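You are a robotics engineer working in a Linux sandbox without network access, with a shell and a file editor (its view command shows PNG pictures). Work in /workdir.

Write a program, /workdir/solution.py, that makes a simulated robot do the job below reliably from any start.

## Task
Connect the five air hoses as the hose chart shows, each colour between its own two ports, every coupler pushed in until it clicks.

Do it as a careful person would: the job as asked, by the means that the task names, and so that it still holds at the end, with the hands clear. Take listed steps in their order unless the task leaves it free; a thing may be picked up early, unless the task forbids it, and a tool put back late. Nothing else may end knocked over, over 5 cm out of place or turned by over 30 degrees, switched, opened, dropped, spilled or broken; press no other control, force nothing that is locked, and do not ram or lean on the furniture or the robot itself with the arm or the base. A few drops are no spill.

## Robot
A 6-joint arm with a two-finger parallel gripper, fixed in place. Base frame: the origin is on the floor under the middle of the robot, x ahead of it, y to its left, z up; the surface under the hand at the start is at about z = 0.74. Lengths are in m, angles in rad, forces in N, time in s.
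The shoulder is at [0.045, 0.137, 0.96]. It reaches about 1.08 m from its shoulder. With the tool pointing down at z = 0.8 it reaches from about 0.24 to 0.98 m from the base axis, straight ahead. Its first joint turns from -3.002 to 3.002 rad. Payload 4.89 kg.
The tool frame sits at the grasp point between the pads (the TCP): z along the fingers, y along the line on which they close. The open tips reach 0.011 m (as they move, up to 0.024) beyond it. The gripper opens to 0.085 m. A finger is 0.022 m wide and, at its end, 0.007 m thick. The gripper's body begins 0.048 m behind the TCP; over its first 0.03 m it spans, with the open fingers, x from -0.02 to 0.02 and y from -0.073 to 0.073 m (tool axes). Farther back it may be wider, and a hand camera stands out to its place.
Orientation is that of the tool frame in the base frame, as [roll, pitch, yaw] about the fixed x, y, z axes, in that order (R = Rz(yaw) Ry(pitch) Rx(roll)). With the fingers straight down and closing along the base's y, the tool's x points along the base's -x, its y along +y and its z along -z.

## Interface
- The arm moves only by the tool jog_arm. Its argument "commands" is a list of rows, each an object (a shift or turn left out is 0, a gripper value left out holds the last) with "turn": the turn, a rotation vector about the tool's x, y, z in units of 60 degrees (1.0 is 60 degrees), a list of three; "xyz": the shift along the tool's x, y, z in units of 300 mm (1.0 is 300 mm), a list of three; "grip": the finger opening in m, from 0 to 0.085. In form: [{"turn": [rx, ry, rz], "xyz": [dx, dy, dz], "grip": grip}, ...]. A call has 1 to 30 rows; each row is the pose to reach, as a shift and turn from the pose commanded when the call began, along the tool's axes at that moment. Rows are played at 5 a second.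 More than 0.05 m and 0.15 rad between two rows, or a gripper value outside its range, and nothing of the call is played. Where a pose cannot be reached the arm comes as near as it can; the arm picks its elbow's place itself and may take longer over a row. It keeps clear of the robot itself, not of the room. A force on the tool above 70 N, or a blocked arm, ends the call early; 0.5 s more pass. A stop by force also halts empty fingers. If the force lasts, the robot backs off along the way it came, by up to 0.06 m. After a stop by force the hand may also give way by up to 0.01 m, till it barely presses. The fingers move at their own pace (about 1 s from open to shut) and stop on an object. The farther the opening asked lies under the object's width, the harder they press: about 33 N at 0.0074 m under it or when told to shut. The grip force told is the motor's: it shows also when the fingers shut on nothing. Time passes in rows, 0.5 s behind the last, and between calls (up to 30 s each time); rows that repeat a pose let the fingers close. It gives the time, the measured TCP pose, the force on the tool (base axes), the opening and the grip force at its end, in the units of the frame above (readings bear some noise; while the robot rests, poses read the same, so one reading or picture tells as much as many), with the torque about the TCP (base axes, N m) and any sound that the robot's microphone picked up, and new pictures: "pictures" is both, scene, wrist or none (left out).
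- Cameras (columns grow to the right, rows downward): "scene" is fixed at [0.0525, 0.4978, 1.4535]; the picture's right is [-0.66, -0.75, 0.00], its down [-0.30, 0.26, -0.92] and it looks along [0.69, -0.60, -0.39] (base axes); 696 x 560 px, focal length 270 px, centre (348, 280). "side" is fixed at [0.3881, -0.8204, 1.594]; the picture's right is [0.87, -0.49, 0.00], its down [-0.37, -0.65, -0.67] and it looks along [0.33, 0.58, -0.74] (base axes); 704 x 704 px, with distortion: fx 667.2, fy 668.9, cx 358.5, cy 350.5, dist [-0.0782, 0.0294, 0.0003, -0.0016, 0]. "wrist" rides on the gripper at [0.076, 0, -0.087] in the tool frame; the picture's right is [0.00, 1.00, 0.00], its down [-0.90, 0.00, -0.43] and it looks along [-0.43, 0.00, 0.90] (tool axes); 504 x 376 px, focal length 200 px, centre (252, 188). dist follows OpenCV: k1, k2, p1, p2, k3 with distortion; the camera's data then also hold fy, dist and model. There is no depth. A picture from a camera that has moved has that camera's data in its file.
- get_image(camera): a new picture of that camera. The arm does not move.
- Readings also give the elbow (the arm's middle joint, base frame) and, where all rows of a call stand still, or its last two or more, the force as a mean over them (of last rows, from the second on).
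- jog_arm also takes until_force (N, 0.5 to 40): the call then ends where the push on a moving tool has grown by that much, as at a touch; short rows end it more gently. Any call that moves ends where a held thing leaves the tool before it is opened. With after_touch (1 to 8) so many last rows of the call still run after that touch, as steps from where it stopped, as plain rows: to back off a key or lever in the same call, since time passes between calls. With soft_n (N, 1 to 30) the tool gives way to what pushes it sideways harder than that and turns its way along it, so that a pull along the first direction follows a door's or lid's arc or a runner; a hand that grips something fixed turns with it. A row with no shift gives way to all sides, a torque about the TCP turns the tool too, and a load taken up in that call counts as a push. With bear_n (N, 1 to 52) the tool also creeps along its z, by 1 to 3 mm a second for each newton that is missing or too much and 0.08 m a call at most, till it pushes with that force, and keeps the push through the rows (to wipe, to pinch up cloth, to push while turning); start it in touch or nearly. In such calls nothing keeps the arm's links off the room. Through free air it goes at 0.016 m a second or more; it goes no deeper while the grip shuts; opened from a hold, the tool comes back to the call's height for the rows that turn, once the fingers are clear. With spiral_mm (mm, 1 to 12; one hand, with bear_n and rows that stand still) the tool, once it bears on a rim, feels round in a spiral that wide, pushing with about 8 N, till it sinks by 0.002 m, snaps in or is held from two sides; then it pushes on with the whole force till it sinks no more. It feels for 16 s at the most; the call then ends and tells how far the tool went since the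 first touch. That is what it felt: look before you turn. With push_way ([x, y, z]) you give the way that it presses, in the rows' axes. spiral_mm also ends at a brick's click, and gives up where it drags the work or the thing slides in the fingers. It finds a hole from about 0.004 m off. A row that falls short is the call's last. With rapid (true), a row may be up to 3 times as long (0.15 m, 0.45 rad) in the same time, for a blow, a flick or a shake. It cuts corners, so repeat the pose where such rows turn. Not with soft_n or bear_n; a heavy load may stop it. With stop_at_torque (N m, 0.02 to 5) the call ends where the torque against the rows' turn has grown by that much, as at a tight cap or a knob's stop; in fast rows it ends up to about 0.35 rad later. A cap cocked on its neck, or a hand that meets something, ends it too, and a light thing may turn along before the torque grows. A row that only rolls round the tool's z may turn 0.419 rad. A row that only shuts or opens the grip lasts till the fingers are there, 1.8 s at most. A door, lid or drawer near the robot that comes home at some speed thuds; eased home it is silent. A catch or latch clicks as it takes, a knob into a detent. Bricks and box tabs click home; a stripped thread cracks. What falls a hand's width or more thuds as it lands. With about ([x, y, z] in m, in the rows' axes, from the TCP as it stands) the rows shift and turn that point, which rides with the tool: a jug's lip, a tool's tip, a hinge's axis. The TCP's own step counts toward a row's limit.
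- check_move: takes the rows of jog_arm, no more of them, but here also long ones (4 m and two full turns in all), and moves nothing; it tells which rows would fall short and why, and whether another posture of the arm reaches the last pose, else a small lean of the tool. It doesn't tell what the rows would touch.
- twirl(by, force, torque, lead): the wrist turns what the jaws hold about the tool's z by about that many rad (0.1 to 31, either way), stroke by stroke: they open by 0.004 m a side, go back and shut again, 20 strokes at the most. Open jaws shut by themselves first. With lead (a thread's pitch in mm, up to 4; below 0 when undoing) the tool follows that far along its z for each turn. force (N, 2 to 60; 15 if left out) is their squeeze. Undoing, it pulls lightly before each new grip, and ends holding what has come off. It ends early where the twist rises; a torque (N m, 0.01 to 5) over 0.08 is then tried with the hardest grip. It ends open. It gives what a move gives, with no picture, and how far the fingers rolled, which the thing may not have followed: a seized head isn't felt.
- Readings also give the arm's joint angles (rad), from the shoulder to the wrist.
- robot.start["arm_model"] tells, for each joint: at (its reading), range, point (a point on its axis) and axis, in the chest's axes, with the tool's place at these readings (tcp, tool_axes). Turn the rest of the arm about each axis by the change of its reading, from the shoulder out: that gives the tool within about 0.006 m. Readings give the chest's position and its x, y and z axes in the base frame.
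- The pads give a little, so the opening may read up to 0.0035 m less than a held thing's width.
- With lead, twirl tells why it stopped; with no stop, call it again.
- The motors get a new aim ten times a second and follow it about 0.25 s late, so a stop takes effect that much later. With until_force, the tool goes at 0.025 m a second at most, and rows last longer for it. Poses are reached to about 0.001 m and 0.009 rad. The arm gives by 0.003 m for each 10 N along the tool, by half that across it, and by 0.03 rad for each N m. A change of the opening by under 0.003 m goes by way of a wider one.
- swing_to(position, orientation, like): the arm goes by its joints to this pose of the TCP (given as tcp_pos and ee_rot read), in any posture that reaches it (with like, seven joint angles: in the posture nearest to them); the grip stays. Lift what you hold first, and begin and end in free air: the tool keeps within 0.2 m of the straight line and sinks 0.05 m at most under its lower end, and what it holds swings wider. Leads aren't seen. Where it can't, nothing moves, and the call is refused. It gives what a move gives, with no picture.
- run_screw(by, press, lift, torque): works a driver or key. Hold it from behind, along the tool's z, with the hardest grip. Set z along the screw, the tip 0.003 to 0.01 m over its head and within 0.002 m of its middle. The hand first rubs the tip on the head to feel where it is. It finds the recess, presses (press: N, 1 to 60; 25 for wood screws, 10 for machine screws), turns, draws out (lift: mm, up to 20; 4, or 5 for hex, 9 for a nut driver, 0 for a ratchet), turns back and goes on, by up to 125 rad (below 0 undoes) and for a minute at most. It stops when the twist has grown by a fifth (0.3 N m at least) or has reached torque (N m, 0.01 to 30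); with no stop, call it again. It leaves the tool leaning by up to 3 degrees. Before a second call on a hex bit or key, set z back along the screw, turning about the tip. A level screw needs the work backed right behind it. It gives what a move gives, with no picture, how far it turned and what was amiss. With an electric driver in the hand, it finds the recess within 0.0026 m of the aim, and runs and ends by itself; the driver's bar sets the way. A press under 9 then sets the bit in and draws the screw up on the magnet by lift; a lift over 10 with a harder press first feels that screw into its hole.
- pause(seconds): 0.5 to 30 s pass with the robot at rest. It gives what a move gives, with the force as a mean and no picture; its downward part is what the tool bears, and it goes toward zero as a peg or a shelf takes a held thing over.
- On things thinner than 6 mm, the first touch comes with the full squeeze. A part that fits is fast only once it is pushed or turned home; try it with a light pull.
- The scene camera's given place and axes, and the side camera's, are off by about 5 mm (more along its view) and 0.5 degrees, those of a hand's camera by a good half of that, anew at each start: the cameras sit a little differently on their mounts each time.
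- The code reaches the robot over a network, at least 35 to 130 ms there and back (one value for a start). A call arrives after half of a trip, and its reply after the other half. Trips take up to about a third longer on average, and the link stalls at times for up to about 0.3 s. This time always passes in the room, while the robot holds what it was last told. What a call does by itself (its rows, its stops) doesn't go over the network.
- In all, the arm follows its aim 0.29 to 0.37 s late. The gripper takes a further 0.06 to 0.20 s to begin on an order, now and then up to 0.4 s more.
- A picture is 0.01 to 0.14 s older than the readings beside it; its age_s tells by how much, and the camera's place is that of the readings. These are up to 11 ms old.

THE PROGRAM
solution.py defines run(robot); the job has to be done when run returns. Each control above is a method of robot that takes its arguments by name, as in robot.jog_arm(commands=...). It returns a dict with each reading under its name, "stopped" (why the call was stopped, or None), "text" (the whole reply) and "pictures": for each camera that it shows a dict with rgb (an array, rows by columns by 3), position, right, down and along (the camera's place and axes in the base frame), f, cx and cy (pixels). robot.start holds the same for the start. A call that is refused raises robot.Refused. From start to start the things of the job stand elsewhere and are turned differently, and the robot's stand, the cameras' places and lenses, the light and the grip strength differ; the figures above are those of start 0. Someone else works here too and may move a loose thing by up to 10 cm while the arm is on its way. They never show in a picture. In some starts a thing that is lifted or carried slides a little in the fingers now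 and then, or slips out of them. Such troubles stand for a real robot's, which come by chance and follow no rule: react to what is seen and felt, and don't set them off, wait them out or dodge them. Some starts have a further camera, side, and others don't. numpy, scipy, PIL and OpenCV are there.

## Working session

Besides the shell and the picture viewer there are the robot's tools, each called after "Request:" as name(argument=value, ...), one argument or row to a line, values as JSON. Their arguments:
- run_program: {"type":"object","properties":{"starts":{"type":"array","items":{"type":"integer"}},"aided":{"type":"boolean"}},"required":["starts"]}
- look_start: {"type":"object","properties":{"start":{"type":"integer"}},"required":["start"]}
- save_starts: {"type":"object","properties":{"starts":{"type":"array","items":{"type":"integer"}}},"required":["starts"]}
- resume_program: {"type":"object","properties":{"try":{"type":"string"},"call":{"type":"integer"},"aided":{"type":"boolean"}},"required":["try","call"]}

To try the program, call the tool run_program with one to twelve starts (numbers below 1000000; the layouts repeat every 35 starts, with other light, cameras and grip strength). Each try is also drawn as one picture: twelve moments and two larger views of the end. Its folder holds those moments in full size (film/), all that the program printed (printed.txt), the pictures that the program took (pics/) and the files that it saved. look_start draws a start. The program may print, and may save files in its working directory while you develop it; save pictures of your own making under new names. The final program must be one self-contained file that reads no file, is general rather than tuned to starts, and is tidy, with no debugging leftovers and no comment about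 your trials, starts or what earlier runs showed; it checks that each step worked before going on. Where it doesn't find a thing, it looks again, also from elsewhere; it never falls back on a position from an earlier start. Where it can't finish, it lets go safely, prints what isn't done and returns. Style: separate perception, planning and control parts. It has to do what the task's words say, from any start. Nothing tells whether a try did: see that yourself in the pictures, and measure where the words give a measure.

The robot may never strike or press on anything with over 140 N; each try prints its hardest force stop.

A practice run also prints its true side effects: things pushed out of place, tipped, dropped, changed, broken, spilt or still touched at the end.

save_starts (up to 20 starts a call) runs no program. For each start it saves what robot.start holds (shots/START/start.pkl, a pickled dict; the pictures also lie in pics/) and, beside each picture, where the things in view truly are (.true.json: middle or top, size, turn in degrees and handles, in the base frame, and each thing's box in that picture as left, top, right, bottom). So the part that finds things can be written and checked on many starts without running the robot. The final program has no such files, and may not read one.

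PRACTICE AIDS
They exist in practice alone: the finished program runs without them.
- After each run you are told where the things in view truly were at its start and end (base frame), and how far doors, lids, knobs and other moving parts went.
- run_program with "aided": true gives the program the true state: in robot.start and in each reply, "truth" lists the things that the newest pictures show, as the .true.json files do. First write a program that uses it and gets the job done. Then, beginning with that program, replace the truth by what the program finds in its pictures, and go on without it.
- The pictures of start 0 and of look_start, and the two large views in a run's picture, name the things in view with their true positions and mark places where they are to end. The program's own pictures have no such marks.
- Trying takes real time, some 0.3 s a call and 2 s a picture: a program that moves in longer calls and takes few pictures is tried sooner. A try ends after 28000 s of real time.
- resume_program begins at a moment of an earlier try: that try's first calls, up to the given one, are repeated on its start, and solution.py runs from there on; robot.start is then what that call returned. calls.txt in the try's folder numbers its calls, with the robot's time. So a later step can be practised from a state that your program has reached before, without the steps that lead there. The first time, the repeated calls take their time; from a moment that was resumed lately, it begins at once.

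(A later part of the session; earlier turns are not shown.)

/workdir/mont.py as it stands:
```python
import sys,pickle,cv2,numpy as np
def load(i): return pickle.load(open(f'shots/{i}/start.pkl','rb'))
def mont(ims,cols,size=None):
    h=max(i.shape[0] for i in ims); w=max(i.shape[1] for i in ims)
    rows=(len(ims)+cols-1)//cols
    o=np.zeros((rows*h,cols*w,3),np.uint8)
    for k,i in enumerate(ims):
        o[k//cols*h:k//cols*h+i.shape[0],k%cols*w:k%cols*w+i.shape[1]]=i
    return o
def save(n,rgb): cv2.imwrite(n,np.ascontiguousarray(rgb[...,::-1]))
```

Request:
run_program(
  starts=[1024,1025,1026,1027,1028,1029,1030,1031,1032,1033,1034],
)

```text
start 1024: the program ran to its end; ended at 981 s after 600 calls; force stops 0; side effects: none; picture: runs/036_start1024/film.png
truly, at the start (base frame, m): blue hose middle [0.572, -0.214, 0.746]; blue coupler middle [0.516, -0.072, 0.747], turned -102.0 degrees; blue coupler middle [0.612, -0.362, 0.747], turned -160.0 degrees; red hose middle [0.788, -0.208, 0.743]; red coupler middle [0.803, -0.001, 0.747], turned 175.0 degrees; red coupler middle [0.735, -0.407, 0.747], turned 152.0 degrees; yellow hose middle [0.807, -0.199, 0.743]; yellow coupler middle [0.837, 0.093, 0.747], turned 172.0 degrees; yellow coupler middle [0.743, -0.484, 0.747], turned 157.0 degrees; green hose middle [0.563, -0.225, 0.744]; green coupler middle [0.582, -0.043, 0.747], turned 177.0 degrees; green coupler middle [0.54, -0.407, 0.747], turned 175.0 degrees; black hose middle [0.823, -0.391, 0.744]; black coupler middle [0.886, -0.203, 0.747], turned 158.0 degrees; black coupler middle [0.758, -0.579, 0.747], turned 158.0 degrees
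truly, at the end (base frame, m): blue hose middle [0.696, -0.141, 0.884]; blue coupler middle [0.676, -0.1, 0.805], turned 0.0 degrees; blue coupler middle [0.677, -0.168, 0.805], turned 178.0 degrees; red hose middle [0.683, -0.116, 0.868]; red coupler middle [0.676, 0.01, 0.805], turned 0.0 degrees; red coupler middle [0.677, -0.204, 0.805], turned 137.0 degrees; yellow hose middle [0.688, -0.057, 0.875]; yellow coupler middle [0.677, -0.276, 0.805], turned 0.0 degrees; yellow coupler middle [0.677, 0.12, 0.805], turned -135.0 degrees; green hose middle [0.693, -0.301, 0.896]; green coupler middle [0.677, -0.24, 0.805], turned 44.0 degrees; green coupler middle [0.677, -0.385, 0.805], turned -180.0 degrees; black hose middle [0.695, -0.413, 0.899]; black coupler middle [0.677, -0.312, 0.805], turned -1.0 degrees; black coupler middle [0.677, -0.495, 0.806], turned 134.0 degrees

start 1025: the program ran to its end; ended at 1392 s after 810 calls; force stops 0; side effects: none; picture: runs/036_start1025/film.png
truly, at the start (base frame, m): blue hose middle [0.678, -0.136, 0.744]; blue coupler middle [0.633, 0.01, 0.747], turned -162.0 degrees; blue coupler middle [0.72, -0.284, 0.747], turned -166.0 degrees; red hose middle [0.943, -0.129, 0.747]; red coupler middle [0.89, 0.072, 0.747], turned -168.0 degrees; red coupler middle [1.038, -0.311, 0.748], turned 37.0 degrees; yellow hose middle [0.928, -0.207, 0.743]; yellow coupler middle [0.987, 0.079, 0.747], turned 166.0 degrees; yellow coupler middle [0.887, -0.497, 0.747], turned 174.0 degrees; green hose middle [0.722, -0.361, 0.744]; green coupler middle [0.737, -0.179, 0.747], turned 178.0 degrees; green coupler middle [0.729, -0.543, 0.747], turned -167.0 degrees; black hose middle [0.849, -0.247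, 0.744]; black coupler middle [0.873, -0.051, 0.747], turned 163.0 degrees; black coupler middle [0.851, -0.445, 0.747], turned -178.0 degrees
truly, at the end (base frame, m): blue hose middle [0.79, -0.091, 0.887]; blue coupler middle [0.776, -0.05, 0.805], turned 0.0 degrees; blue coupler middle [0.777, -0.118, 0.805], turned 135.0 degrees; red hose middle [0.79, -0.054, 0.901]; red coupler middle [0.777, 0.06, 0.805], turned -91.0 degrees; red coupler middle [0.777, -0.154, 0.805], turned -82.0 degrees; yellow hose middle [0.789, -0.005, 0.899]; yellow coupler middle [0.777, -0.226, 0.805], turned 0.0 degrees; yellow coupler middle [0.777, 0.17, 0.805], turned -136.0 degrees; green hose middle [0.792, -0.251, 0.897]; green coupler middle [0.778, -0.19, 0.806], turned 44.0 degrees; green coupler middle [0.777, -0.335, 0.805], turned -180.0 degrees; black hose middle [0.8, -0.341, 0.897]; black coupler middle [0.778, -0.262, 0.805], turned 44.0 degrees; black coupler middle [0.777, -0.445, 0.805], turned -180.0 degrees

start 1026: the program ran to its end; ended at 1052 s after 638 calls; force stops 0; side effects: none; picture: runs/036_start1026/film.png
truly, at the start (base frame, m): blue hose middle [0.62, -0.117, 0.746]; blue coupler middle [0.571, 0.028, 0.747], turned -170.0 degrees; blue coupler middle [0.676, -0.261, 0.748], turned -69.0 degrees; red hose middle [0.905, -0.07, 0.743]; red coupler middle [0.911, 0.136, 0.747], turned 165.0 degrees; red coupler middle [0.947, -0.272, 0.747], turned -166.0 degrees; yellow hose middle [0.812, -0.098, 0.743]; yellow coupler middle [0.785, 0.195, 0.747], turned -180.0 degrees; yellow coupler middle [0.837, -0.39, 0.747], turned 179.0 degrees; green hose middle [0.638, -0.191, 0.744]; green coupler middle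 [0.634, -0.008, 0.747], turned -177.0 degrees; green coupler middle [0.632, -0.374, 0.747], turned 180.0 degrees; black hose middle [0.811, -0.343, 0.745]; black coupler middle [0.847, -0.149, 0.748], turned -111.0 degrees; black coupler middle [0.798, -0.541, 0.747], turned 172.0 degrees
truly, at the end (base frame, m): blue hose middle [0.741, -0.093, 0.886]; blue coupler middle [0.726, -0.05, 0.805], turned 0.0 degrees; blue coupler middle [0.727, -0.118, 0.805], turned 121.0 degrees; red hose middle [0.752, -0.057, 0.897]; red coupler middle [0.727, 0.06, 0.805], turned -1.0 degrees; red coupler middle [0.727, -0.154, 0.805], turned -180.0 degrees; yellow hose middle [0.748, -0.008, 0.898]; yellow coupler middle [0.727, -0.226, 0.805], turned 1.0 degrees; yellow coupler middle [0.727, 0.17, 0.805], turned -162.0 degrees; green hose middle [0.741, -0.251, 0.896]; green coupler middle [0.727, -0.19, 0.805], turned 44.0 degrees; green coupler middle [0.727, -0.335, 0.805], turned -179.0 degrees; black hose middle [0.75, -0.341, 0.897]; black coupler middle [0.727, -0.262, 0.805], turned 46.0 degrees; black coupler middle [0.727, -0.445, 0.805], turned -179.0 degrees

start 1027: the program ran to its end; ended at 974 s after 618 calls; force stops 0; side effects: none; picture: runs/036_start1027/film.png
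truly, at the start (base frame, m): blue hose middle [0.641, -0.239, 0.744]; blue coupler middle [0.623, -0.086, 0.747], turned -173.0 degrees; blue coupler middle [0.658, -0.391, 0.747], turned -173.0 degrees; red hose middle [0.84, -0.155, 0.745]; red coupler middle [0.861, 0.052, 0.747], turned 117.0 degrees; red coupler middle [0.792, -0.357, 0.748], turned -173.0 degrees; yellow hose middle [0.832, -0.264, 0.743]; yellow coupler middle [0.822, 0.029, 0.747], turned 177.0 degrees; yellow coupler middle [0.84, -0.558, 0.747], turned 178.0 degrees; green hose middle [0.586, -0.353, 0.744]; green coupler middle [0.617, -0.172, 0.747], turned 170.0 degrees; green coupler middle [0.553, -0.534, 0.747], turned 170.0 degrees; black hose middle [0.81, -0.424, 0.743]; black coupler middle [0.783, -0.227, 0.747], turned -178.0 degrees; black coupler middle [0.835, -0.621, 0.747], turned -175.0 degrees
truly, at the end (base frame, m): blue hose middle [0.736, -0.192, 0.888]; blue coupler middle [0.726, -0.15, 0.805], turned 0.0 degrees; blue coupler middle [0.727, -0.218, 0.805], turned 146.0 degrees; red hose middle [0.752, -0.156, 0.896]; red coupler middle [0.727, -0.04, 0.805], turned 1.0 degrees; red coupler middle [0.727, -0.254, 0.805], turned 137.0 degrees; yellow hose middle [0.704, -0.128, 0.807]; yellow coupler middle [0.727, -0.326, 0.805], turned 0.0 degrees; yellow coupler middle [0.727, 0.07, 0.805], turned -134.0 degrees; green hose middle [0.738, -0.351, 0.897]; green coupler middle [0.727, -0.29, 0.805], turned 48.0 degrees; green coupler middle [0.727, -0.435, 0.805], turned -180.0 degrees; black hose middle [0.749, -0.441, 0.897]; black coupler middle [0.727, -0.362, 0.805], turned 47.0 degrees; black coupler middle [0.727, -0.545, 0.805], turned -179.0 degrees

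start 1028: the program ran to its end; ended at 963 s after 595 calls; force stops 0; side effects: none; picture: runs/036_start1028/film.png
truly, at the start (base frame, m): blue hose middle [0.574, -0.1, 0.744]; blue coupler middle [0.53, 0.047, 0.747], turned -163.0 degrees; blue coupler middle [0.617, -0.248, 0.747], turned -163.0 degrees; red hose middle [0.816, -0.185, 0.743]; red coupler middle [0.83, 0.023, 0.747], turned 174.0 degrees; red coupler middle [0.778, -0.389, 0.747], turned 160.0 degrees; yellow hose middle [0.753, -0.25, 0.743]; yellow coupler middle [0.743, 0.043, 0.747], turned 180.0 degrees; yellow coupler middle [0.76, -0.544, 0.747], turned -180.0 degrees; green hose middle [0.608, -0.399, 0.744]; green coupler middle [0.564, -0.221, 0.747], turned -166.0 degrees; green coupler middle [0.656, -0.576, 0.748], turned -76.0 degrees; black hose middle [0.815, -0.287, 0.744]; black coupler middle [0.851, -0.092, 0.747], turned 164.0 degrees; black coupler middle [0.779, -0.482, 0.747], turned 167.0 degrees
truly, at the end (base frame, m): blue hose middle [0.691, -0.143, 0.886]; blue coupler middle [0.676, -0.1, 0.805], turned -1.0 degrees; blue coupler middle [0.677, -0.168, 0.805], turned 108.0 degrees; red hose middle [0.708, -0.11, 0.889]; red coupler middle [0.677, 0.01, 0.805], turned -1.0 degrees; red coupler middle [0.677, -0.204, 0.805], turned 136.0 degrees; yellow hose middle [0.687, -0.06, 0.911]; yellow coupler middle [0.677, -0.276, 0.805], turned 0.0 degrees; yellow coupler middle [0.677, 0.12, 0.805], turned 180.0 degrees; green hose middle [0.696, -0.321, 0.895]; green coupler middle [0.677, -0.24, 0.805], turned -1.0 degrees; green coupler middle [0.677, -0.385, 0.805], turned 135.0 degrees; black hose middle [0.711, -0.406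, 0.892]; black coupler middle [0.677, -0.495, 0.805], turned 4.0 degrees; black coupler middle [0.677, -0.312, 0.805], turned -180.0 degrees

start 1029: the program ran to its end; ended at 1116 s after 674 calls; force stops 0; side effects: none; picture: runs/036_start1029/film.png
truly, at the start (base frame, m): blue hose middle [0.655, -0.062, 0.744]; blue coupler middle [0.631, 0.089, 0.747], turned -170.0 degrees; blue coupler middle [0.679, -0.214, 0.747], turned -170.0 degrees; red hose middle [0.856, -0.165, 0.743]; red coupler middle [0.876, 0.043, 0.747], turned 172.0 degrees; red coupler middle [0.835, -0.372, 0.747], turned 172.0 degrees; yellow hose middle [0.804, -0.294, 0.743]; yellow coupler middle [0.818, -0.002, 0.747], turned 174.0 degrees; yellow coupler middle [0.742, -0.579, 0.747], turned 160.0 degrees; green hose middle [0.598, -0.202, 0.744]; green coupler middle [0.589, -0.018, 0.747], turned -178.0 degrees; green coupler middle [0.606, -0.385, 0.747], turned -178.0 degrees; black hose middle [0.868, -0.387, 0.743]; black coupler middle [0.866, -0.188, 0.747], turned 178.0 degrees; black coupler middle [0.869, -0.585, 0.747], turned 179.0 degrees
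truly, at the end (base frame, m): blue hose middle [0.737, -0.144, 0.886]; blue coupler middle [0.726, -0.1, 0.805], turned -1.0 degrees; blue coupler middle [0.727, -0.168, 0.805], turned 116.0 degrees; red hose middle [0.753, -0.108, 0.896]; red coupler middle [0.727, 0.01, 0.805], turned 0.0 degrees; red coupler middle [0.727, -0.204, 0.805], turned 138.0 degrees; yellow hose middle [0.707, -0.08, 0.802]; yellow coupler middle [0.726, -0.276, 0.805], turned 0.0 degrees; yellow coupler middle [0.727, 0.12, 0.805], turned -139.0 degrees; green hose middle [0.739, -0.301, 0.896]; green coupler middle [0.727, -0.24, 0.805], turned 43.0 degrees; green coupler middle [0.727, -0.385, 0.805], turned -178.0 degrees; black hose middle [0.744, -0.414, 0.899]; black coupler middle [0.727, -0.312, 0.805], turned 1.0 degrees; black coupler middle [0.727, -0.495, 0.805], turned 136.0 degrees

start 1030: the program ran to its end; ended at 1251 s after 764 calls; force stops 0; side effects: none; picture: runs/036_start1030/film.png
truly, at the start (base frame, m): blue hose middle [0.593, -0.229, 0.744]; blue coupler middle [0.618, -0.078, 0.747], turned 171.0 degrees; blue coupler middle [0.566, -0.381, 0.747], turned 171.0 degrees; red hose middle [0.849, -0.133, 0.745]; red coupler middle [0.867, 0.073, 0.747], turned 160.0 degrees; red coupler middle [0.868, -0.339, 0.747], turned -159.0 degrees; yellow hose middle [0.808, -0.328, 0.743]; yellow coupler middle [0.895, -0.049, 0.747], turned 152.0 degrees; yellow coupler middle [0.747, -0.614, 0.747], turned 164.0 degrees; green hose middle [0.635, -0.415, 0.744]; green coupler middle [0.624, -0.232, 0.747], turned -177.0 degrees; green coupler middle [0.643, -0.598, 0.747], turned -177.0 degrees; black hose middle [0.899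, -0.281, 0.746]; black coupler middle [0.945, -0.089, 0.747], turned -12.0 degrees; black coupler middle [0.846, -0.472, 0.747], turned 165.0 degrees
truly, at the end (base frame, m): blue hose middle [0.745, -0.169, 0.882]; blue coupler middle [0.726, -0.15, 0.805], turned 45.0 degrees; blue coupler middle [0.727, -0.218, 0.805], turned 180.0 degrees; red hose middle [0.744, -0.16, 0.896]; red coupler middle [0.727, -0.04, 0.805], turned -2.0 degrees; red coupler middle [0.727, -0.254, 0.805], turned 136.0 degrees; yellow hose middle [0.717, -0.12, 0.845]; yellow coupler middle [0.727, -0.326, 0.805], turned 46.0 degrees; yellow coupler middle [0.727, 0.07, 0.805], turned -180.0 degrees; green hose middle [0.736, -0.349, 0.897]; green coupler middle [0.727, -0.29, 0.805], turned 44.0 degrees; green coupler middle [0.727, -0.435, 0.805], turned -180.0 degrees; black hose middle [0.736, -0.46, 0.901]; black coupler middle [0.727, -0.362, 0.805], turned -44.0 degrees; black coupler middle [0.726, -0.545, 0.806], turned 136.0 degrees

start 1031: the program ran to its end; ended at 976 s after 624 calls; force stops 0; side effects: none; picture: runs/036_start1031/film.png
truly, at the start (base frame, m): blue hose middle [0.647, -0.218, 0.744]; blue coupler middle [0.646, -0.065, 0.747], turned -179.0 degrees; blue coupler middle [0.647, -0.372, 0.747], turned -179.0 degrees; red hose middle [0.84, -0.301, 0.743]; red coupler middle [0.839, -0.093, 0.747], turned 174.0 degrees; red coupler middle [0.868, -0.507, 0.747], turned -170.0 degrees; yellow hose middle [0.795, -0.282, 0.743]; yellow coupler middle [0.791, 0.011, 0.747], turned 178.0 degrees; yellow coupler middle [0.796, -0.576, 0.747], turned 179.0 degrees; green hose middle [0.613, -0.44, 0.744]; green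 coupler middle [0.555, -0.266, 0.747], turned -162.0 degrees; green coupler middle [0.668, -0.615, 0.747], turned -162.0 degrees; black hose middle [0.84, -0.446, 0.746]; black coupler middle [0.88, -0.252, 0.748], turned 170.0 degrees; black coupler middle [0.828, -0.642, 0.748], turned 5.0 degrees
truly, at the end (base frame, m): blue hose middle [0.737, -0.243, 0.887]; blue coupler middle [0.726, -0.2, 0.805], turned 0.0 degrees; blue coupler middle [0.727, -0.268, 0.805], turned 126.0 degrees; red hose middle [0.749, -0.209, 0.897]; red coupler middle [0.727, -0.09, 0.805], turned -1.0 degrees; red coupler middle [0.727, -0.304, 0.805], turned 137.0 degrees; yellow hose middle [0.727, -0.174, 0.855]; yellow coupler middle [0.727, -0.376, 0.805], turned 0.0 degrees; yellow coupler middle [0.727, 0.02, 0.805], turned 179.0 degrees; green hose middle [0.743, -0.422, 0.896]; green coupler middle [0.727, -0.34, 0.805], turned -1.0 degrees; green coupler middle [0.727, -0.485, 0.805], turned 137.0 degrees; black hose middle [0.745, -0.513, 0.899]; black coupler middle [0.726, -0.412, 0.805], turned -45.0 degrees; black coupler middle [0.727, -0.595, 0.805], turned -180.0 degrees

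start 1032: the program ran to its end; ended at 1004 s after 614 calls; force stops 0; side effects: none; picture: runs/036_start1032/film.png
truly, at the start (base frame, m): blue hose middle [0.605, -0.093, 0.744]; blue coupler middle [0.545, 0.049, 0.747], turned -156.0 degrees; blue coupler middle [0.665, -0.234, 0.747], turned -156.0 degrees; red hose middle [0.951, -0.182, 0.743]; red coupler middle [0.934, 0.025, 0.747], turned -178.0 degrees; red coupler middle [0.967, -0.39, 0.747], turned -178.0 degrees; yellow hose middle [0.871, -0.168, 0.744]; yellow coupler middle [0.81, 0.119, 0.747], turned -165.0 degrees; yellow coupler middle [0.935, -0.453, 0.747], turned -174.0 degrees; green hose middle [0.584, -0.237, 0.744]; green coupler middle [0.578, -0.053, 0.747], turned -179.0 degrees; green coupler middle [0.587, -0.42, 0.747], turned -179.0 degrees; black hose middle [0.868, -0.318, 0.743]; black coupler middle [0.916, -0.126, 0.747], turned 167.0 degrees; black coupler middle [0.824, -0.512, 0.747], turned 169.0 degrees
truly, at the end (base frame, m): blue hose middle [0.737, -0.091, 0.888]; blue coupler middle [0.726, -0.05, 0.805], turned -1.0 degrees; blue coupler middle [0.727, -0.118, 0.806], turned 153.0 degrees; red hose middle [0.753, -0.057, 0.895]; red coupler middle [0.727, 0.06, 0.805], turned 0.0 degrees; red coupler middle [0.726, -0.154, 0.805], turned 139.0 degrees; yellow hose middle [0.726, -0.047, 0.862]; yellow coupler middle [0.727, 0.17, 0.805], turned -2.0 degrees; yellow coupler middle [0.726, -0.226, 0.805], turned 135.0 degrees; green hose middle [0.739, -0.251, 0.896]; green coupler middle [0.727, -0.19, 0.805], turned 42.0 degrees; green coupler middle [0.727, -0.335, 0.805], turned -179.0 degrees; black hose middle [0.762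, -0.354, 0.891]; black coupler middle [0.727, -0.445, 0.805], turned 3.0 degrees; black coupler middle [0.727, -0.262, 0.805], turned -179.0 degrees

start 1033: the program ran to its end; ended at 980 s after 600 calls; force stops 0; side effects: none; picture: runs/036_start1033/film.png
truly, at the start (base frame, m): blue hose middle [0.515, -0.11, 0.744]; blue coupler middle [0.492, 0.041, 0.747], turned -171.0 degrees; blue coupler middle [0.537, -0.262, 0.747], turned -171.0 degrees; red hose middle [0.817, -0.086, 0.743]; red coupler middle [0.874, 0.114, 0.747], turned 162.0 degrees; red coupler middle [0.764, -0.288, 0.747], turned 162.0 degrees; yellow hose middle [0.749, -0.074, 0.743]; yellow coupler middle [0.747, 0.22, 0.747], turned 177.0 degrees; yellow coupler middle [0.749, -0.367, 0.747], turned 178.0 degrees; green hose middle [0.561, -0.186, 0.744]; green coupler middle [0.569, -0.003, 0.747], turned 177.0 degrees; green coupler middle [0.552, -0.37, 0.747], turned 177.0 degrees; black hose middle [0.807, -0.222, 0.744]; black coupler middle [0.795, -0.027, 0.748], turned -77.0 degrees; black coupler middle [0.785, -0.419, 0.747], turned 168.0 degrees
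truly, at the end (base frame, m): blue hose middle [0.691, -0.091, 0.886]; blue coupler middle [0.676, -0.05, 0.805], turned 0.0 degrees; blue coupler middle [0.676, -0.118, 0.805], turned 145.0 degrees; red hose middle [0.709, -0.061, 0.886]; red coupler middle [0.677, 0.06, 0.805], turned -1.0 degrees; red coupler middle [0.677, -0.154, 0.805], turned 138.0 degrees; yellow hose middle [0.654, -0.028, 0.808]; yellow coupler middle [0.677, -0.226, 0.805], turned 1.0 degrees; yellow coupler middle [0.677, 0.17, 0.805], turned -135.0 degrees; green hose middle [0.687, -0.252, 0.897]; green coupler middle [0.677, -0.19, 0.805], turned 47.0 degrees; green coupler middle [0.677, -0.335, 0.805], turned -180.0 degrees; black hose middle [0.696, -0.342, 0.899]; black coupler middle [0.677, -0.262, 0.805], turned -2.0 degrees; black coupler middle [0.677, -0.445, 0.805], turned -179.0 degrees

start 1034: the program ran to its end; ended at 1007 s after 583 calls; force stops 0; side effects: none; picture: runs/036_start1034/film.png
truly, at the start (base frame, m): blue hose middle [0.484, -0.174, 0.744]; blue coupler middle [0.438, -0.027, 0.747], turned -162.0 degrees; blue coupler middle [0.529, -0.32, 0.747], turned -162.0 degrees; red hose middle [0.708, -0.085, 0.747]; red coupler middle [0.725, 0.123, 0.747], turned -6.0 degrees; red coupler middle [0.673, -0.29, 0.747], turned 167.0 degrees; yellow hose middle [0.697, -0.177, 0.743]; yellow coupler middle [0.694, 0.116, 0.747], turned 178.0 degrees; yellow coupler middle [0.697, -0.471, 0.747], turned 178.0 degrees; green hose middle [0.476, -0.363, 0.744]; green coupler middle [0.453, -0.181, 0.747], turned -173.0 degrees; green coupler middle [0.497, -0.545, 0.747], turned -173.0 degrees; black hose middle [0.757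, -0.257, 0.743]; black coupler middle [0.735, -0.059, 0.747], turned -176.0 degrees; black coupler middle [0.777, -0.454, 0.747], turned -175.0 degrees
truly, at the end (base frame, m): blue hose middle [0.597, -0.137, 0.884]; blue coupler middle [0.576, -0.1, 0.805], turned -1.0 degrees; blue coupler middle [0.577, -0.168, 0.805], turned -176.0 degrees; red hose middle [0.613, -0.103, 0.889]; red coupler middle [0.577, 0.01, 0.805], turned 44.0 degrees; red coupler middle [0.577, -0.204, 0.805], turned 91.0 degrees; yellow hose middle [0.602, -0.063, 0.909]; yellow coupler middle [0.577, -0.276, 0.805], turned 0.0 degrees; yellow coupler middle [0.577, 0.12, 0.805], turned 180.0 degrees; green hose middle [0.598, -0.305, 0.895]; green coupler middle [0.577, -0.24, 0.805], turned 25.0 degrees; green coupler middle [0.577, -0.385, 0.805], turned 180.0 degrees; black hose middle [0.597, -0.415, 0.897]; black coupler middle [0.577, -0.312, 0.805], turned -1.0 degrees; black coupler middle [0.576, -0.495, 0.805], turned 135.0 degrees
```

```bash
cd /workdir && ls && ls runs | tail -20 && ls runs/036_start1025 runs/036_start1025/film && ls runs/036_start1025/pics | head -8 && ls runs/036_start1025/pics | wc -l && cat src/*.py | diff - solution.py && echo same && wc solution.py
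```

```text
boxes.py
build.sh
clouds.pkl
cr.py
ct.py
d1.py
d2.py
d3.py
dev_e1.py
dev_e10.py
dev_e11.py
dev_e12.py
dev_e13.py
dev_e14.py
dev_e2.py
dev_e3.py
dev_e4.py
dev_e5.py
dev_e6.py
dev_e7.py
dev_e8.py
dev_e9.py
dev_log.py
dev_run.py
dev_survey.py
dev_x1.py
dev_x2.py
dl.py
ed.py
ev.py
exp_lib.py
inks
lay.pkl
lay.py
lines.pkl
lines2.pkl
mo.py
mont.py
paths.pkl
pics
runs
seat.pkl
sh.py
shots
show.py
sl.py
sol.py
solution.py
src
src_028
src_029
src_030
src_033
src_034
src_old
start0
t.py
t10.py
t11.py
t12.py
t13.py
t14.py
t15.py
t16.py
t17.py
t18.py
t19.py
t2.py
t20.py
t21.py
t22.py
t23.py
t24.py
t25.py
t26.py
t27.py
t28.py
t29.py
t3.py
t30.py
t31.py
t32.py
t33.py
t34.py
t35.py
t36.py
t37.py
t38.py
t39.py
t4.py
t40.py
t41.py
t42.py
t43.py
t44.py
t45.py
t46.py
t47.py
t48.py
t49.py
t5.py
t6.py
t7.py
t8.py
t9.py
t_chart.py
t_find.py
t_rig.py
tr.py
v
xl.sh
035_start1015
035_start1016
035_start1017
035_start1018
035_start1019
035_start1020
035_start1021
035_start1022
035_start1023
036_start1024
036_start1025
036_start1026
036_start1027
036_start1028
036_start1029
036_start1030
036_start1031
036_start1032
036_start1033
036_start1034
runs/036_start1025:
calls.txt
film
film.png
pics
printed.txt
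solution.py

runs/036_start1025/film:
00_0s.png
01_39s.png
02_108s.png
03_160s.png
04_229s.png
05_324s.png
06_501s.png
07_692s.png
08_855s.png
09_1002s.png
10_1236s.png
11_1392s.png
000_scene.json
000_scene.png
000_side.json
000_side.png
000_wrist.json
000_wrist.png
003_wrist.json
003_wrist.png
328
same
  2039  12414 105669 solution.py
```

```bash
cd /workdir && grep -n "^def \|^class \|    def " solution.py && cat dl.py
```

```text
62:def unit(v):
66:def turn(vector):
70:def turn_vector(matrix):
74:def across(axis, hint=UP):
80:def behind_tip(coupler, distance):
84:def apart(one, other):
88:def in_tool(pose, coupler):
92:def in_base(pose, held):
96:def between_pads(held):
101:def moved(pose, way):
105:def box_distance(points, boxes):
115:class Rig:
118:    def __init__(self, origin, yaw):
125:    def to_base(self, points):
128:    def to_rig(self, points):
131:    def distance(self, points):
138:    def first_hit(self, eye, rays, boxes=RIG_BOXES):
149:def finger_lean(opening):
153:def finger_reach(opening):
158:def hand_balls(opening):
179:def ramp(value, low, high):
183:def sample(image, pixels, outside=0.0):
192:class Mount:
195:    def __init__(self):
199:class View:
202:    def __init__(self, picture, tool, opening, mount):
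211:    def camera(self):
214:    def depth(self, points):
218:    def project(self, points):
224:    def rays(self, pixels):
228:    def on_level(self, pixels, height):
233:    def maps(self):
236:    def mask(self, rig, chart):
257:    def shows(self, points, pixels):
262:def table_colour(view):
270:def colour_maps(rgb, white):
290:def find_rig(view):
313:def find_ring(view, port, reach):
338:def calibrate(views, rig, mount):
342:    def apply(x):
346:    def misfit(x):
363:class Chart:
370:    def __init__(self, foot, yaw):
376:    def to_base(self, places):
379:    def corner(self, side):
382:    def distance(self, points):
390:    def first_hit(self, eye, rays):
399:def find_chart(view, table):
406:    def score(chart):
422:    def nudged(x):
430:def read_chart(view, chart):
432:    def hue(ink):
457:def table_ink(views, grid):
470:def lying_hoses(views, rig):
500:def centre_line(points):
519:def shortfall(colour, line):
524:def begins_with_coupler(line, points):
529:def end_coupler(colour, line, table):
539:def hose_cloud(views, colour, rig, chart, middle, reach):
577:class Patch:
580:    def __init__(self, view, colour, middle, reach, count):
596:    def draw(self, tips, axes):
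615:    def compare(self, tips, axes):
626:def patches_at(views, colour, middle, reach, count, most=5):
631:def likeness(patches, tips, axes):
637:def is_sure(coupler, allowance=0.0):
642:def fit_coupler(views, coupler):
650:    def pose(x):
654:    def errors(x):
661:def match(view, coupler):
667:def flipped(coupler):
671:def hose_offset(view, colour, point, way, radius):
676:    def colour_at(*sides):
685:def seat_lift(views, coupler):
701:def settle(coupler, table):
710:def descend(errors, x, rounds=12, probe=0.0003):
724:def find_couplers(views, colour, cloud, allowance, most=9):
751:def fit_held(view, held):
760:    def pose(x):
764:    def errors(x):
779:class Kinematics:
782:    def __init__(self, start):
786:        def in_plane(v):
796:    def angles(self, pose):
804:    def posture(self, pose):
822:    def slack(self, pose):
825:    def reaches(self, pose):
828:    def along(self, waypoints, step=0.02):
831:    def between(self, start, goal, step=0.04, turn_step=0.13):
847:def aim_camera(camera_in_tool, eye, target, heading=0.0, lift=0.3):
856:class Scene:
859:    def __init__(self, rig, chart, wiring):
865:    def times_tried(self, colour, place):
869:    def ends_in(self, colour):
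872:    def ends_out(self, colour):
875:    def seated_coupler(self, colour, port, lift=0.0):
878:    def nut(self, port):
881:    def is_behind_row(self, points):
884:    def is_far_in(self, points):
888:    def note_line(self, colour, line, points):
897:    def is_chart_astray(self):
901:    def distance(self, points):
907:    def wall_distance(self, points):
918:    def coupler_distance(self, point, without):
923:    def half_arch(self, port, spot):
929:    def hoses(self, without=None):
962:def grip_pose(coupler, side, slant, depth):
974:def usual_hold(colour, slant=SLANTS[0]):
980:def upright_pose(held, tip, side, tilt=np.zeros(3)):
988:def pinch_opening(radius):
992:def pinch_pose(point, way, radius, pitch=0.0, roll=0.0):
1001:def finger_tips(pose, opening):
1006:class Planner:
1009:    def __init__(self, kinematics, camera_in_tool, scene):
1014:    def room(self, poses, opening, hoses, held=None):
1032:    def back_in_reach(self, pose, opening, hoses, held):
1039:    def route(self, start, goal, opening, held=None, allowed=None):
1048:        def exits(pose):
1055:        def leg(i, j):
1066:        def length(i, j):
1081:    def detour(self, start, goal, opening):
1092:    def first_clear(self, poses):
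1096:    def view_pose(self, eye, target):
1102:    def survey_views(self, shift):
1108:    def views_round(self, target, distance, count, twist):
1127:    def port_views(self):
1138:    def grasps(self, coupler):
1157:    def strain(self, held):
1163:    def _grips_over_table(self, coupler):
1180:    def pinches(self, colour, line, costs):
1204:    def tow(self, colour, line, costs, path_of, least_gap=0.002):
1208:        def gap(poses, opening):
1218:    def lead(self, colour, line, stops):
1224:        def path_of(index, pose):
1236:    def fetch(self, colour, line):
1243:    def loosen(self, colour, line):
1247:        def room_at(way, point):
1250:        def path_of(index, pose):
1257:    def spread(self, colour, line):
1271:    def push(self, start, end):
1283:    def chart_push(self):
1302:    def lay_at(self, coupler, port, out):
1323:    def lay(self, coupler):
1328:    def above_port(self, held, port, height):
1338:    def can_plug(self, held, port):
1343:    def off_port(self, held, port):
1349:    def from_best_side(self, held, port, path_of):
1361:    def before_port(self, held, port):
1366:    def laying(self, held, lay, start):
1392:    def on_leash(self, held, start):
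1397:        def stretch(pose):
1404:class Jam:
1412:    def __init__(self, planner, colour, line):
1421:    def place(self, x, y, height):
1424:    def lever(self):
1428:    def _stroke(self, _, pose):
1443:    def swing(self):
1449:    def _arc(self, index, pose):
1455:    def rake(self):
1470:class Arm:
1473:    def __init__(self, robot):
1480:    def _note(self, reply):
1487:    def follow(self, poses, grip=None, **options):
1501:    def move(self, *goals, step=0.04, grip=None, **options):
1507:    def shift(self, way, **options):
1510:    def reach(self, goal):
1516:    def ease(self):
1524:    def feel_in(self):
1528:    def press(self):
1532:    def is_held_down(self):
1546:    def rest(self, seconds):
1549:    def set_grip(self, width):
1552:    def release(self):
1556:    def look(self):
1566:class Setback(Exception):
1570:class Job:
1575:    def __init__(self, robot):
1583:    def look_from(self, eye, target, heading=0.0):
1594:    def set_up(self):
1616:    def look(self):
1621:    def look_round(self, poses):
1624:    def survey(self):
1636:    def check_chart(self):
1646:    def note_cloud(self, views, colour, middle, reach):
1653:    def free_couplers(self, views, colour, cloud, allowance=0.0):
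1658:    def inspect(self, expected):
1672:    def go(self, goal, opening=TRAVEL_OPENING):
1678:    def carry(self, *goals, step=0.022, **options):
1686:    def carry_round(self, goal, allowed=None):
1692:    def leave_port(self, held, port):
1698:    def recover(self):
1714:    def pinch(self, tow):
1732:    def tow(self, tow):
1747:    def let_go(self):
1751:    def push(self, poses):
1758:    def lever(self, tow):
1765:    def free_hose(self, colour, line):
1776:    def set_chart_back(self):
1786:    def pick(self, views, coupler):
1807:    def shut_on_coupler(self):
1811:    def lay_down(self, lay):
1821:    def check_hold(self, port, limit):
1831:    def plug(self, port):
1852:    def push_from_higher_up(self):
1863:    def plug_first_end(self, lay):
1872:    def grip_in_port(self, colour, port, lift):
1888:    def begin_hose(self, colour, views, line):
1914:    def finish_hose(self, colour):
1933:    def find_second_end(self, colour):
1943:    def step(self, colours):
1976:    def check_seats(self):
1989:    def press_home(self, colour, port, lift):
1998:    def attempt(self, action, *arguments):
2004:    def unfinished(self):
2009:    def run(self):
2020:    def report(self):
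2032:def run(robot):
from sol import *
import pickle,time,os,sys
from mont import mont,save
def load(path):
    D=pickle.load(open(path+'/log.pkl','rb')); m=Mount(); V=[]
    for e in D['log']:
        if 'wrist' not in e['pictures']: continue
        p=e['pictures']['wrist']; p['rgb']=cv2.imdecode(p['png'],1)
        v=View(p,Pose(np.array(e['tcp_pos']),Rotation.from_euler('xyz',e['ee_rot']).as_matrix()),e['opening'],m); v.tag=e['tag']; v.truth=e.get('truth'); v.e=e; V.append(v)
    m.white=table_colour(V[0])
    if os.path.exists(path+'/cal.pkl'): o,y,m.shift,m.twist=pickle.load(open(path+'/cal.pkl','rb')); rig=Rig(o,y)
    else:
        rig=calibrate(V[2:7],find_rig(V[0]),m); pickle.dump((rig.origin,rig.yaw,m.shift,m.twist),open(path+'/cal.pkl','wb'))
    return D,V,rig,m
SURVEY=[f'runs/006_start{s}' for s in (4,10,12,14,24,27,29,30,32,34)]
def truth(V):
    T={}
    for v in V:
        for t in v.truth or []: T[t['name'],tuple(t['centre'])]=t
    return list(T.values())
def paint(v):
    o=np.full(v.rgb.shape,255.)
    for k,c in dict(black=(0,0,0),navy=(120,0,160),blue=(0,120,255),red=(255,0,0),green=(0,200,0),yellow=(255,200,0)).items():
        a=v.maps[k][...,None]; o=o*(1-a)+a*np.array(c)
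    return o.astype(np.uint8)
def true_couplers(T,col):
    H=[t for t in T if t['name']==col+' hose']; out=[]
    for t in T:
        if t['name']==col+' coupler' and H:
            c=np.array(t['centre']); e=min(H[0]['corners'],key=lambda e:np.linalg.norm(c-e)); a=unit(c-e)
            out.append(Coupler(col,c+a*0.0195,a,1))
    return out
import glob
def rundir(r): return sorted(glob.glob(f'runs/*{r}'))[-1] if '_' in r else sorted(glob.glob(f'runs/*_start{r}'))[-1]
def true_chart(T):
    for t in T or []:
        if 'chart' in t['name']: return t
```

```bash
cd /workdir && sed -n 1,60p solution.py && sed -n 188,262p solution.py && sed -n 360,430p solution.py && sed -n 893,901p solution.py && sed -n 1590,1646p solution.py && sed -n 1972,2039p solution.py; cat runs/036_start1025/pics/003_wrist.json; echo; cat runs/036_start1025/pics/000_scene.json; head -5 runs/036_start1025/calls.txt
```

```text
"""Connect five air hoses to the ports that the hose chart names.

Everything is located with the wrist camera. Hoses that lie behind the row of ports are first towed
out past its end. Then each hose is lifted by one coupler, laid along the front of the row and plugged
in at both ends. A coupler is gripped at a slant, so that the hand can stand it upright and push it
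into its port from the front, under the hoses that stand already.

The parts of this file: the things and their measures, perception, planning, control, and the job.
"""
from collections import Counter, namedtuple
from functools import cached_property, lru_cache
from itertools import product
from operator import attrgetter

import cv2
import numpy as np
from scipy import ndimage
from scipy.optimize import least_squares, minimize
from scipy.sparse import csgraph
from scipy.spatial import cKDTree
from scipy.spatial.transform import Rotation

# ======================================================================================
# The things and their measures (lengths in m)
# ======================================================================================

COLOURS = ("blue", "red", "yellow", "green", "black")
PORT_NAMES = ("KICKER A", "KICKER B", "AIR R", "VALVE P", "VALVE 1", "VALVE 2", "VALVE 3",
              "VALVE 4", "LIFT A", "LIFT B")
HOSE_LENGTH = {"blue": 0.26, "red": 0.37, "yellow": 0.54, "green": 0.32, "black": 0.35}
HOSE_RADIUS = 0.0025
NOMINAL_TABLE = 0.74

# The rig's own frame: u along the row from port KICKER A, v across it to the chart, w up.
PORT_HEIGHT = 0.0564
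PORTS = np.array([(u, -0.0009 * (u == 0.220), PORT_HEIGHT) for u in
                  (0.0, 0.110, 0.220, 0.288, 0.324, 0.360, 0.396, 0.432, 0.505, 0.615)])
TABLE_TOP = np.array([(-0.36, 1.01), (-0.255, 0.51), (-0.01, 0.0)])
ROW = np.array([(-0.014, 0.629), (-0.028, 0.015), (0.0, 0.048)])
KNOB_TOP = np.array([0.171, -0.001, 0.072])
RIG_BOXES = 1e-3 * np.array([
    (-14, 124, -28, 15, 0, 48), (-18, 128, -39, 27, 0, 4), (-48, -14, -14, 2, 17, 35),
    (25, 85, -37, -28, 0, 20), (491, 629, -28, 15, 0, 48), (487, 633, -39, 27, 0, 4),
    (629, 663, -14, 2, 17, 35), (530, 590, -37, -28, 0, 20), (145, 238, -30, 15, 0, 48),
    (155, 187, -17, 15, 48, 73), (154, 188, -42, -30, 8, 42), (271, 449, -32, 15, 0, 48),
    (273, 447, 15, 42, 0, 44), (261, 459, -34, 42, 0, 15),
] + [(u - 7, u + 7, -7, 7, 48, 56) for u in 1e3 * PORTS[:, 0]]).reshape(-1, 3, 2)

# A coupler, measured back from the tip of its nipple.
NIPPLE_END, BODY_FLAT_END, BODY_END, NUT_END = 0.011, 0.0355, 0.039, 0.0445
NIPPLE_RADIUS, BODY_RADIUS, NUT_RADIUS = 0.0033, 0.0075, 0.0043
GRIP_AT = 0.025
SEATED_DEPTH = 0.011

UP = np.array([0.0, 0.0, 1.0])
FINGERS_DOWN = np.diag([-1.0, 1.0, -1.0])

Pose = namedtuple("Pose", "p R")
Coupler = namedtuple("Coupler", "colour tip axis score")

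    values = values.reshape((-1,) + image.shape[2:])[:len(flat)]
    return values.reshape(pixels.shape[:-1] + image.shape[2:])


class Mount:
    """How the wrist camera truly sits, against its given place, and the light's colour."""

    def __init__(self):
        self.shift, self.twist, self.white = np.zeros(3), np.eye(3), None


class View:
    """One picture of the wrist camera."""

    def __init__(self, picture, tool, opening, mount):
        self.rgb, self.tool, self.opening, self.mount = picture["rgb"], tool, opening, mount
        self.given = Pose(np.array(picture["position"], float),
                          np.array([picture[key] for key in ("right", "down", "along")]).T)
        self.f = picture["f"]
        self.centre = np.array([picture["cx"], picture["cy"]]) - 0.5
        self.cover = self.free = self.known = self.plain = None

    @property
    def camera(self):
        return Pose(self.given.p + self.given.R @ self.mount.shift, self.given.R @ self.mount.twist)

    def depth(self, points):
        eye, axes = self.camera
        return (points - eye) @ axes[:, 2]

    def project(self, points):
        eye, axes = self.camera
        local = (points - eye) @ axes
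        pixels = local[..., :2] * (self.f / np.maximum(local[..., 2:], 1e-3)) + self.centre
        return np.clip(pixels, -5000, 5000)

    def rays(self, pixels):
        flat = (np.asarray(pixels, float) - self.centre) / self.f
        return np.concatenate([flat, np.ones_like(flat[..., :1])], axis=-1) @ self.camera.R.T

    def on_level(self, pixels, height):
        rays, eye = self.rays(pixels), self.camera.p
        return eye + rays * ((height - eye[2]) / rays[..., 2:])

    @cached_property
    def maps(self):
        return colour_maps(self.rgb, self.mount.white)

    def mask(self, rig, chart):
        """Notes where the picture shows the gripper, the room or the bare table, and how far off the solids are."""
        height, width = self.rgb.shape[:2]
        rays = self.rays(np.stack(np.meshgrid(np.arange(0.5, width, 2), np.arange(0.5, height, 2)), axis=-1))
        eye = self.camera.p
        cover = np.minimum(rig.first_hit(eye, rays), chart.first_hit(eye, rays))
        self.cover, table = (np.minimum(run, 9).astype(np.float32).repeat(2, axis=0).repeat(2, axis=1)
                             for run in (cover, rig.first_hit(eye, rays, [TABLE_TOP])))
        self.free = np.ones((height, width), np.float32)
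        balls = hand_balls(round(self.opening, 3))
        centres = self.tool.p + balls[:, :3] @ self.tool.R.T
        pixels, depths = np.round(self.project(centres)).astype(np.int32), self.depth(centres)
        for side in (-1, 1):
            cv2.fillConvexPoly(self.free, cv2.convexHull(pixels[(balls[:, 3] == 0) & (side * balls[:, 1] > 0)]), 0)
        for pixel, depth, radius in zip(pixels, depths, balls[:, 3]):
            if radius > 0 and depth > 0.03:
                cv2.circle(self.free, pixel.tolist(), round((radius + 0.004) * self.f / depth), 0, -1)
        self.free[height * 7 // 8:] = 0
        self.known = self.free * (np.minimum(self.cover, table) < 8)
        self.plain = cv2.erode(self.known * (self.cover > 8), np.ones((3, 3), np.uint8))

    def shows(self, points, pixels):
        """1 where nothing known hides the point at its pixel, else 0."""
        return sample(self.free, pixels) * (self.depth(points) < sample(self.cover, pixels) + 0.003)


def table_colour(view):
    return rig if np.median(np.abs(fit.fun)) < 0.4 else None


class Chart:
    """The leaning board. Its own coordinates: x from the middle, y up from the foot."""

    LEAN, HALF_WIDTH, LENGTH = np.radians(30), 0.21, 0.305
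    LEGEND = 1e-3 * np.array([(-172.3, y) for y in (91.0, 72.5, 54.3, 36.0, 18.0)])
    WIRES = 1e-3 * np.array([(x, 189.0) for x in (-183, -124.2, -73.6, -25, 2, 29.2, 56.5, 83.8, 126.4, 183)])

    def __init__(self, foot, yaw):
        self.foot, self.yaw = foot, yaw
        self.right, self.back, _ = turn(UP * yaw).T
        self.slope = self.back * np.sin(self.LEAN) + UP * np.cos(self.LEAN)
        self.middle = foot + 0.097 * self.back

    def to_base(self, places):
        return self.foot + places[..., :1] * self.right + places[..., 1:] * self.slope

    def corner(self, side):
        return self.foot + side * self.HALF_WIDTH * self.right

    def distance(self, points):
        """About the distance to the board and its stand."""
        offset = points - self.foot
        front = offset @ np.cross(self.right, self.slope)
        gaps = np.stack([np.abs(offset @ self.right) - self.HALF_WIDTH, front, -offset @ self.back,
                         offset[..., 2] - self.LENGTH * np.cos(self.LEAN), offset @ self.back - 0.2])
        return gaps.max(axis=0)

    def first_hit(self, eye, rays):
        """How many of its lengths each ray runs before it meets the board."""
        normal = np.cross(self.right, self.slope)
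        run = (self.foot - eye) @ normal / (rays @ normal + 1e-9)
        offset = eye + rays * run[..., None] - self.foot
        on_board = (np.abs(offset @ self.right) < self.HALF_WIDTH) & (offset[..., 2] > 0)
        return np.where(on_board & (run > 0) & (offset @ self.slope < self.LENGTH), run, np.inf)


def find_chart(view, table):
    """The board's place, from its legend and the ends of its lines, or None."""
    maps = [cv2.GaussianBlur(view.maps[colour], (0, 0), 1.5) for colour in COLOURS]
    lines = -np.log(cv2.GaussianBlur(view.rgb.min(axis=2).astype(np.float32), (0, 0), 0.8) + 20)
    patch = Chart.LEGEND[:, None] + np.array([(-0.013, 0), (0, 0), (0.013, 0)])
    wires = Chart.WIRES[:, None] + np.array([(0, 0), (-0.012, 0), (0.012, 0)])

    def score(chart):
        pixels = view.project(chart.to_base(patch))
        legend = np.mean([sample(image, row).mean() for image, row in zip(maps, pixels)])
        ink = sample(lines, view.project(chart.to_base(wires)))
        return legend + 2 * np.clip(ink[:, 0] - ink[:, 1:].max(axis=1), -0.1, 0.5).mean()

    _, _, stats, middles = cv2.connectedComponentsWithStats((view.maps["blue"] > 0.5).astype(np.uint8))
    charts = []
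    for middle in middles[1:][stats[1:, cv2.CC_STAT_AREA] > 15]:
        for yaw in np.radians(np.arange(-140, -40, 0.7)):
            offset = Chart(UP * 0.002, yaw).to_base(Chart.LEGEND[0])
            charts.append(Chart(view.on_level(middle, table + offset[2]) - offset + UP * 0.002, yaw))
    if not charts:
        return None
    best = max(charts, key=score)

    def nudged(x):
        return Chart(best.foot + [0.002 * x[0], 0.002 * x[1], 0], best.yaw + 0.01 * x[2])

    fit = minimize(lambda x: -score(nudged(x)), np.zeros(3), method="Nelder-Mead",
                   options={"initial_simplex": np.eye(4, 3), "maxfev": 120})
    return nudged(fit.x) if -fit.fun > 0.9 else None


def read_chart(view, chart):
            self.caught.pop(colour, None)
        elif gaps.min() < 0.008 and (offsets @ self.chart.back).max() > 0.012 and not self.chart_handled:
            self.caught[colour] = np.sign(offsets[gaps.argmin()] @ self.chart.right)

    def is_chart_astray(self):
        now, home = self.chart, self.chart_at_first
        return np.linalg.norm(now.middle - home.middle) > 0.05 or abs(now.yaw - home.yaw) > np.radians(30)

    def distance(self, points):
                arm.move(pose)
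                break
        return arm.look()

    def set_up(self):
        """Finds the rig, calibrates the camera on its ports and reads the chart."""
        for x, y in ((0.6, -0.2), (0.55, 0.0), (0.5, -0.35), (0.7, -0.1), (0.4, -0.1), (0.6, 0.25)):
            view = self.look_from(np.array([x, y, 1.22]), np.array([x + 0.06, y, NOMINAL_TABLE]))
            self.arm.mount.white = table_colour(view)
            rough = find_rig(view)
            rig = rough and calibrate([self.look_from(rough.to_base(eye), rough.to_base(target), heading)
                                       for eye, target, heading in CALIBRATION_VIEWS], rough, self.arm.mount)
            if rig:
                break
        else:
            raise Setback("the row of valves and cylinders was not found")
        for eye, target in CHART_VIEWS:
            view = self.look_from(rig.to_base(eye), rig.to_base(target))
            chart = find_chart(view, rig.table)
            wiring = chart and read_chart(view, chart)
            if wiring:
                self.scene = Scene(rig, chart, wiring)
                self.planner = Planner(self.arm.kinematics, self.arm.camera_in_tool, self.scene)
                return
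        raise Setback("the hose chart could not be read")

    def look(self):
        view = self.arm.look()
        view.mask(self.scene.rig, self.scene.chart)
        return view

    def look_round(self, poses):
        return [self.look() for pose in poses if self.go(pose)]

    def survey(self):
        """Looks over the whole table; gives the views and the centre lines of the loose hoses."""
        scene, lines = self.scene, {}
        self.surveys += 1
        views = self.look_round(self.planner.survey_views(0.03 * (self.surveys % 3 - 1)))
        for colour, points in lying_hoses(views, scene.rig).items() if len(views) > 1 else ():
            line = None if scene.ends_in(colour) else centre_line(points)
            if line is not None:
                lines[colour] = line
                scene.note_line(colour, line, points)
        return views, lines

    def check_chart(self):
        """Makes sure where the chart stands before the hand works near it."""
        scene = self.scene
        for eye, target in CHART_VIEWS:
            if self.go(self.planner.view_pose(scene.rig.to_base(eye), scene.rig.to_base(target))):
                chart = find_chart(self.arm.look(), scene.rig.table)
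                if chart:
                    scene.chart = chart
                    return

    def note_cloud(self, views, colour, middle, reach):
        for colour in caught:
            return self.free_hose(colour, lines[colour])
        return self.begin_hose(colours[0], views, lines[colours[0]])

    def check_seats(self):
        """Looks at every plugged coupler; notes those that are gone, presses home one that stands high, looks again."""
        scene, views = self.scene, self.look_round(self.planner.port_views())
        for colour, port in [(colour, port) for colour in COLOURS for port in scene.ends_in(colour)]:
            lift = seat_lift(views, scene.seated_coupler(colour, port))
            if lift == np.inf:
                scene.seated.discard(port)
            elif lift > 0.0027 and port not in self.pressed:
                self.pressed.add(port)
                self.attempt(self.press_home, colour, port, lift)
                return self.check_seats()
        return None

    def press_home(self, colour, port, lift):
        if self.grip_in_port(colour, port, lift):
            self.arm.press()
            if self.arm.is_held_down():
                self.leave_port(self.held, port)
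            else:
                self.scene.seated.discard(port)
                self.plug(port)

    def attempt(self, action, *arguments):
        try:
            action(*arguments)
        except (Setback, self.refused):
            self.recover()

    def unfinished(self):
        """The hoses still to be done; short ones first, as the longer ones arch over them."""
        return [colour for colour in sorted(COLOURS, key=HOSE_LENGTH.get)
                if self.scene.ends_out(colour) and self.tries[colour] < self.TRIES]

    def run(self):
        self.set_up()
        for _ in range(self.STEPS):
            if not self.unfinished():
                self.attempt(self.check_seats)
            if not self.unfinished():
                break
            self.attempt(self.step, self.unfinished())
        to_base = self.scene.rig.to_base
        self.go(self.planner.view_pose(to_base((0.3, -0.3, 0.45)), to_base((0.3, 0, 0.05))))

    def report(self):
        """Prints what is not done."""
        if self.scene is None:
            print("Not done: no hose is connected.")
            return
        for colour in COLOURS:
            for port in self.scene.ends_out(colour):
                print(f"Not done: the {colour} hose is not connected to {PORT_NAMES[port]}.")
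        if self.scene.chart_handled and self.scene.is_chart_astray():
            print("Not done: the hose chart is not back in its place.")


def run(robot):
    job = Job(robot)
    try:
        job.run()
    except (Setback, robot.Refused) as trouble:
        print(f"Stopped: {trouble}")
        job.arm.release()
    job.report()
{"position": [0.5997, -0.201, 1.2193], "right": [-0.0024, 1.0, -0.0014], "down": [0.9074, 0.0028, 0.4203], "along": [0.4203, -0.0003, -0.9074], "f": 200.4, "cx": 252.0, "cy": 188.0, "age_s": 0.031}
{"position": [0.0531, -0.4988, 1.4538], "right": [0.3489, -0.9372, 0.0], "down": [-0.2901, -0.108, -0.9509], "along": [0.8911, 0.3318, -0.3096], "f": 275.6, "cx": 348.0, "cy": 280.0, "age_s": 0.072}1 3.5 s jog_arm
2 4.7 s pause
3 4.8 s get_image
4 7.8 s jog_arm
5 8.9 s pause
```

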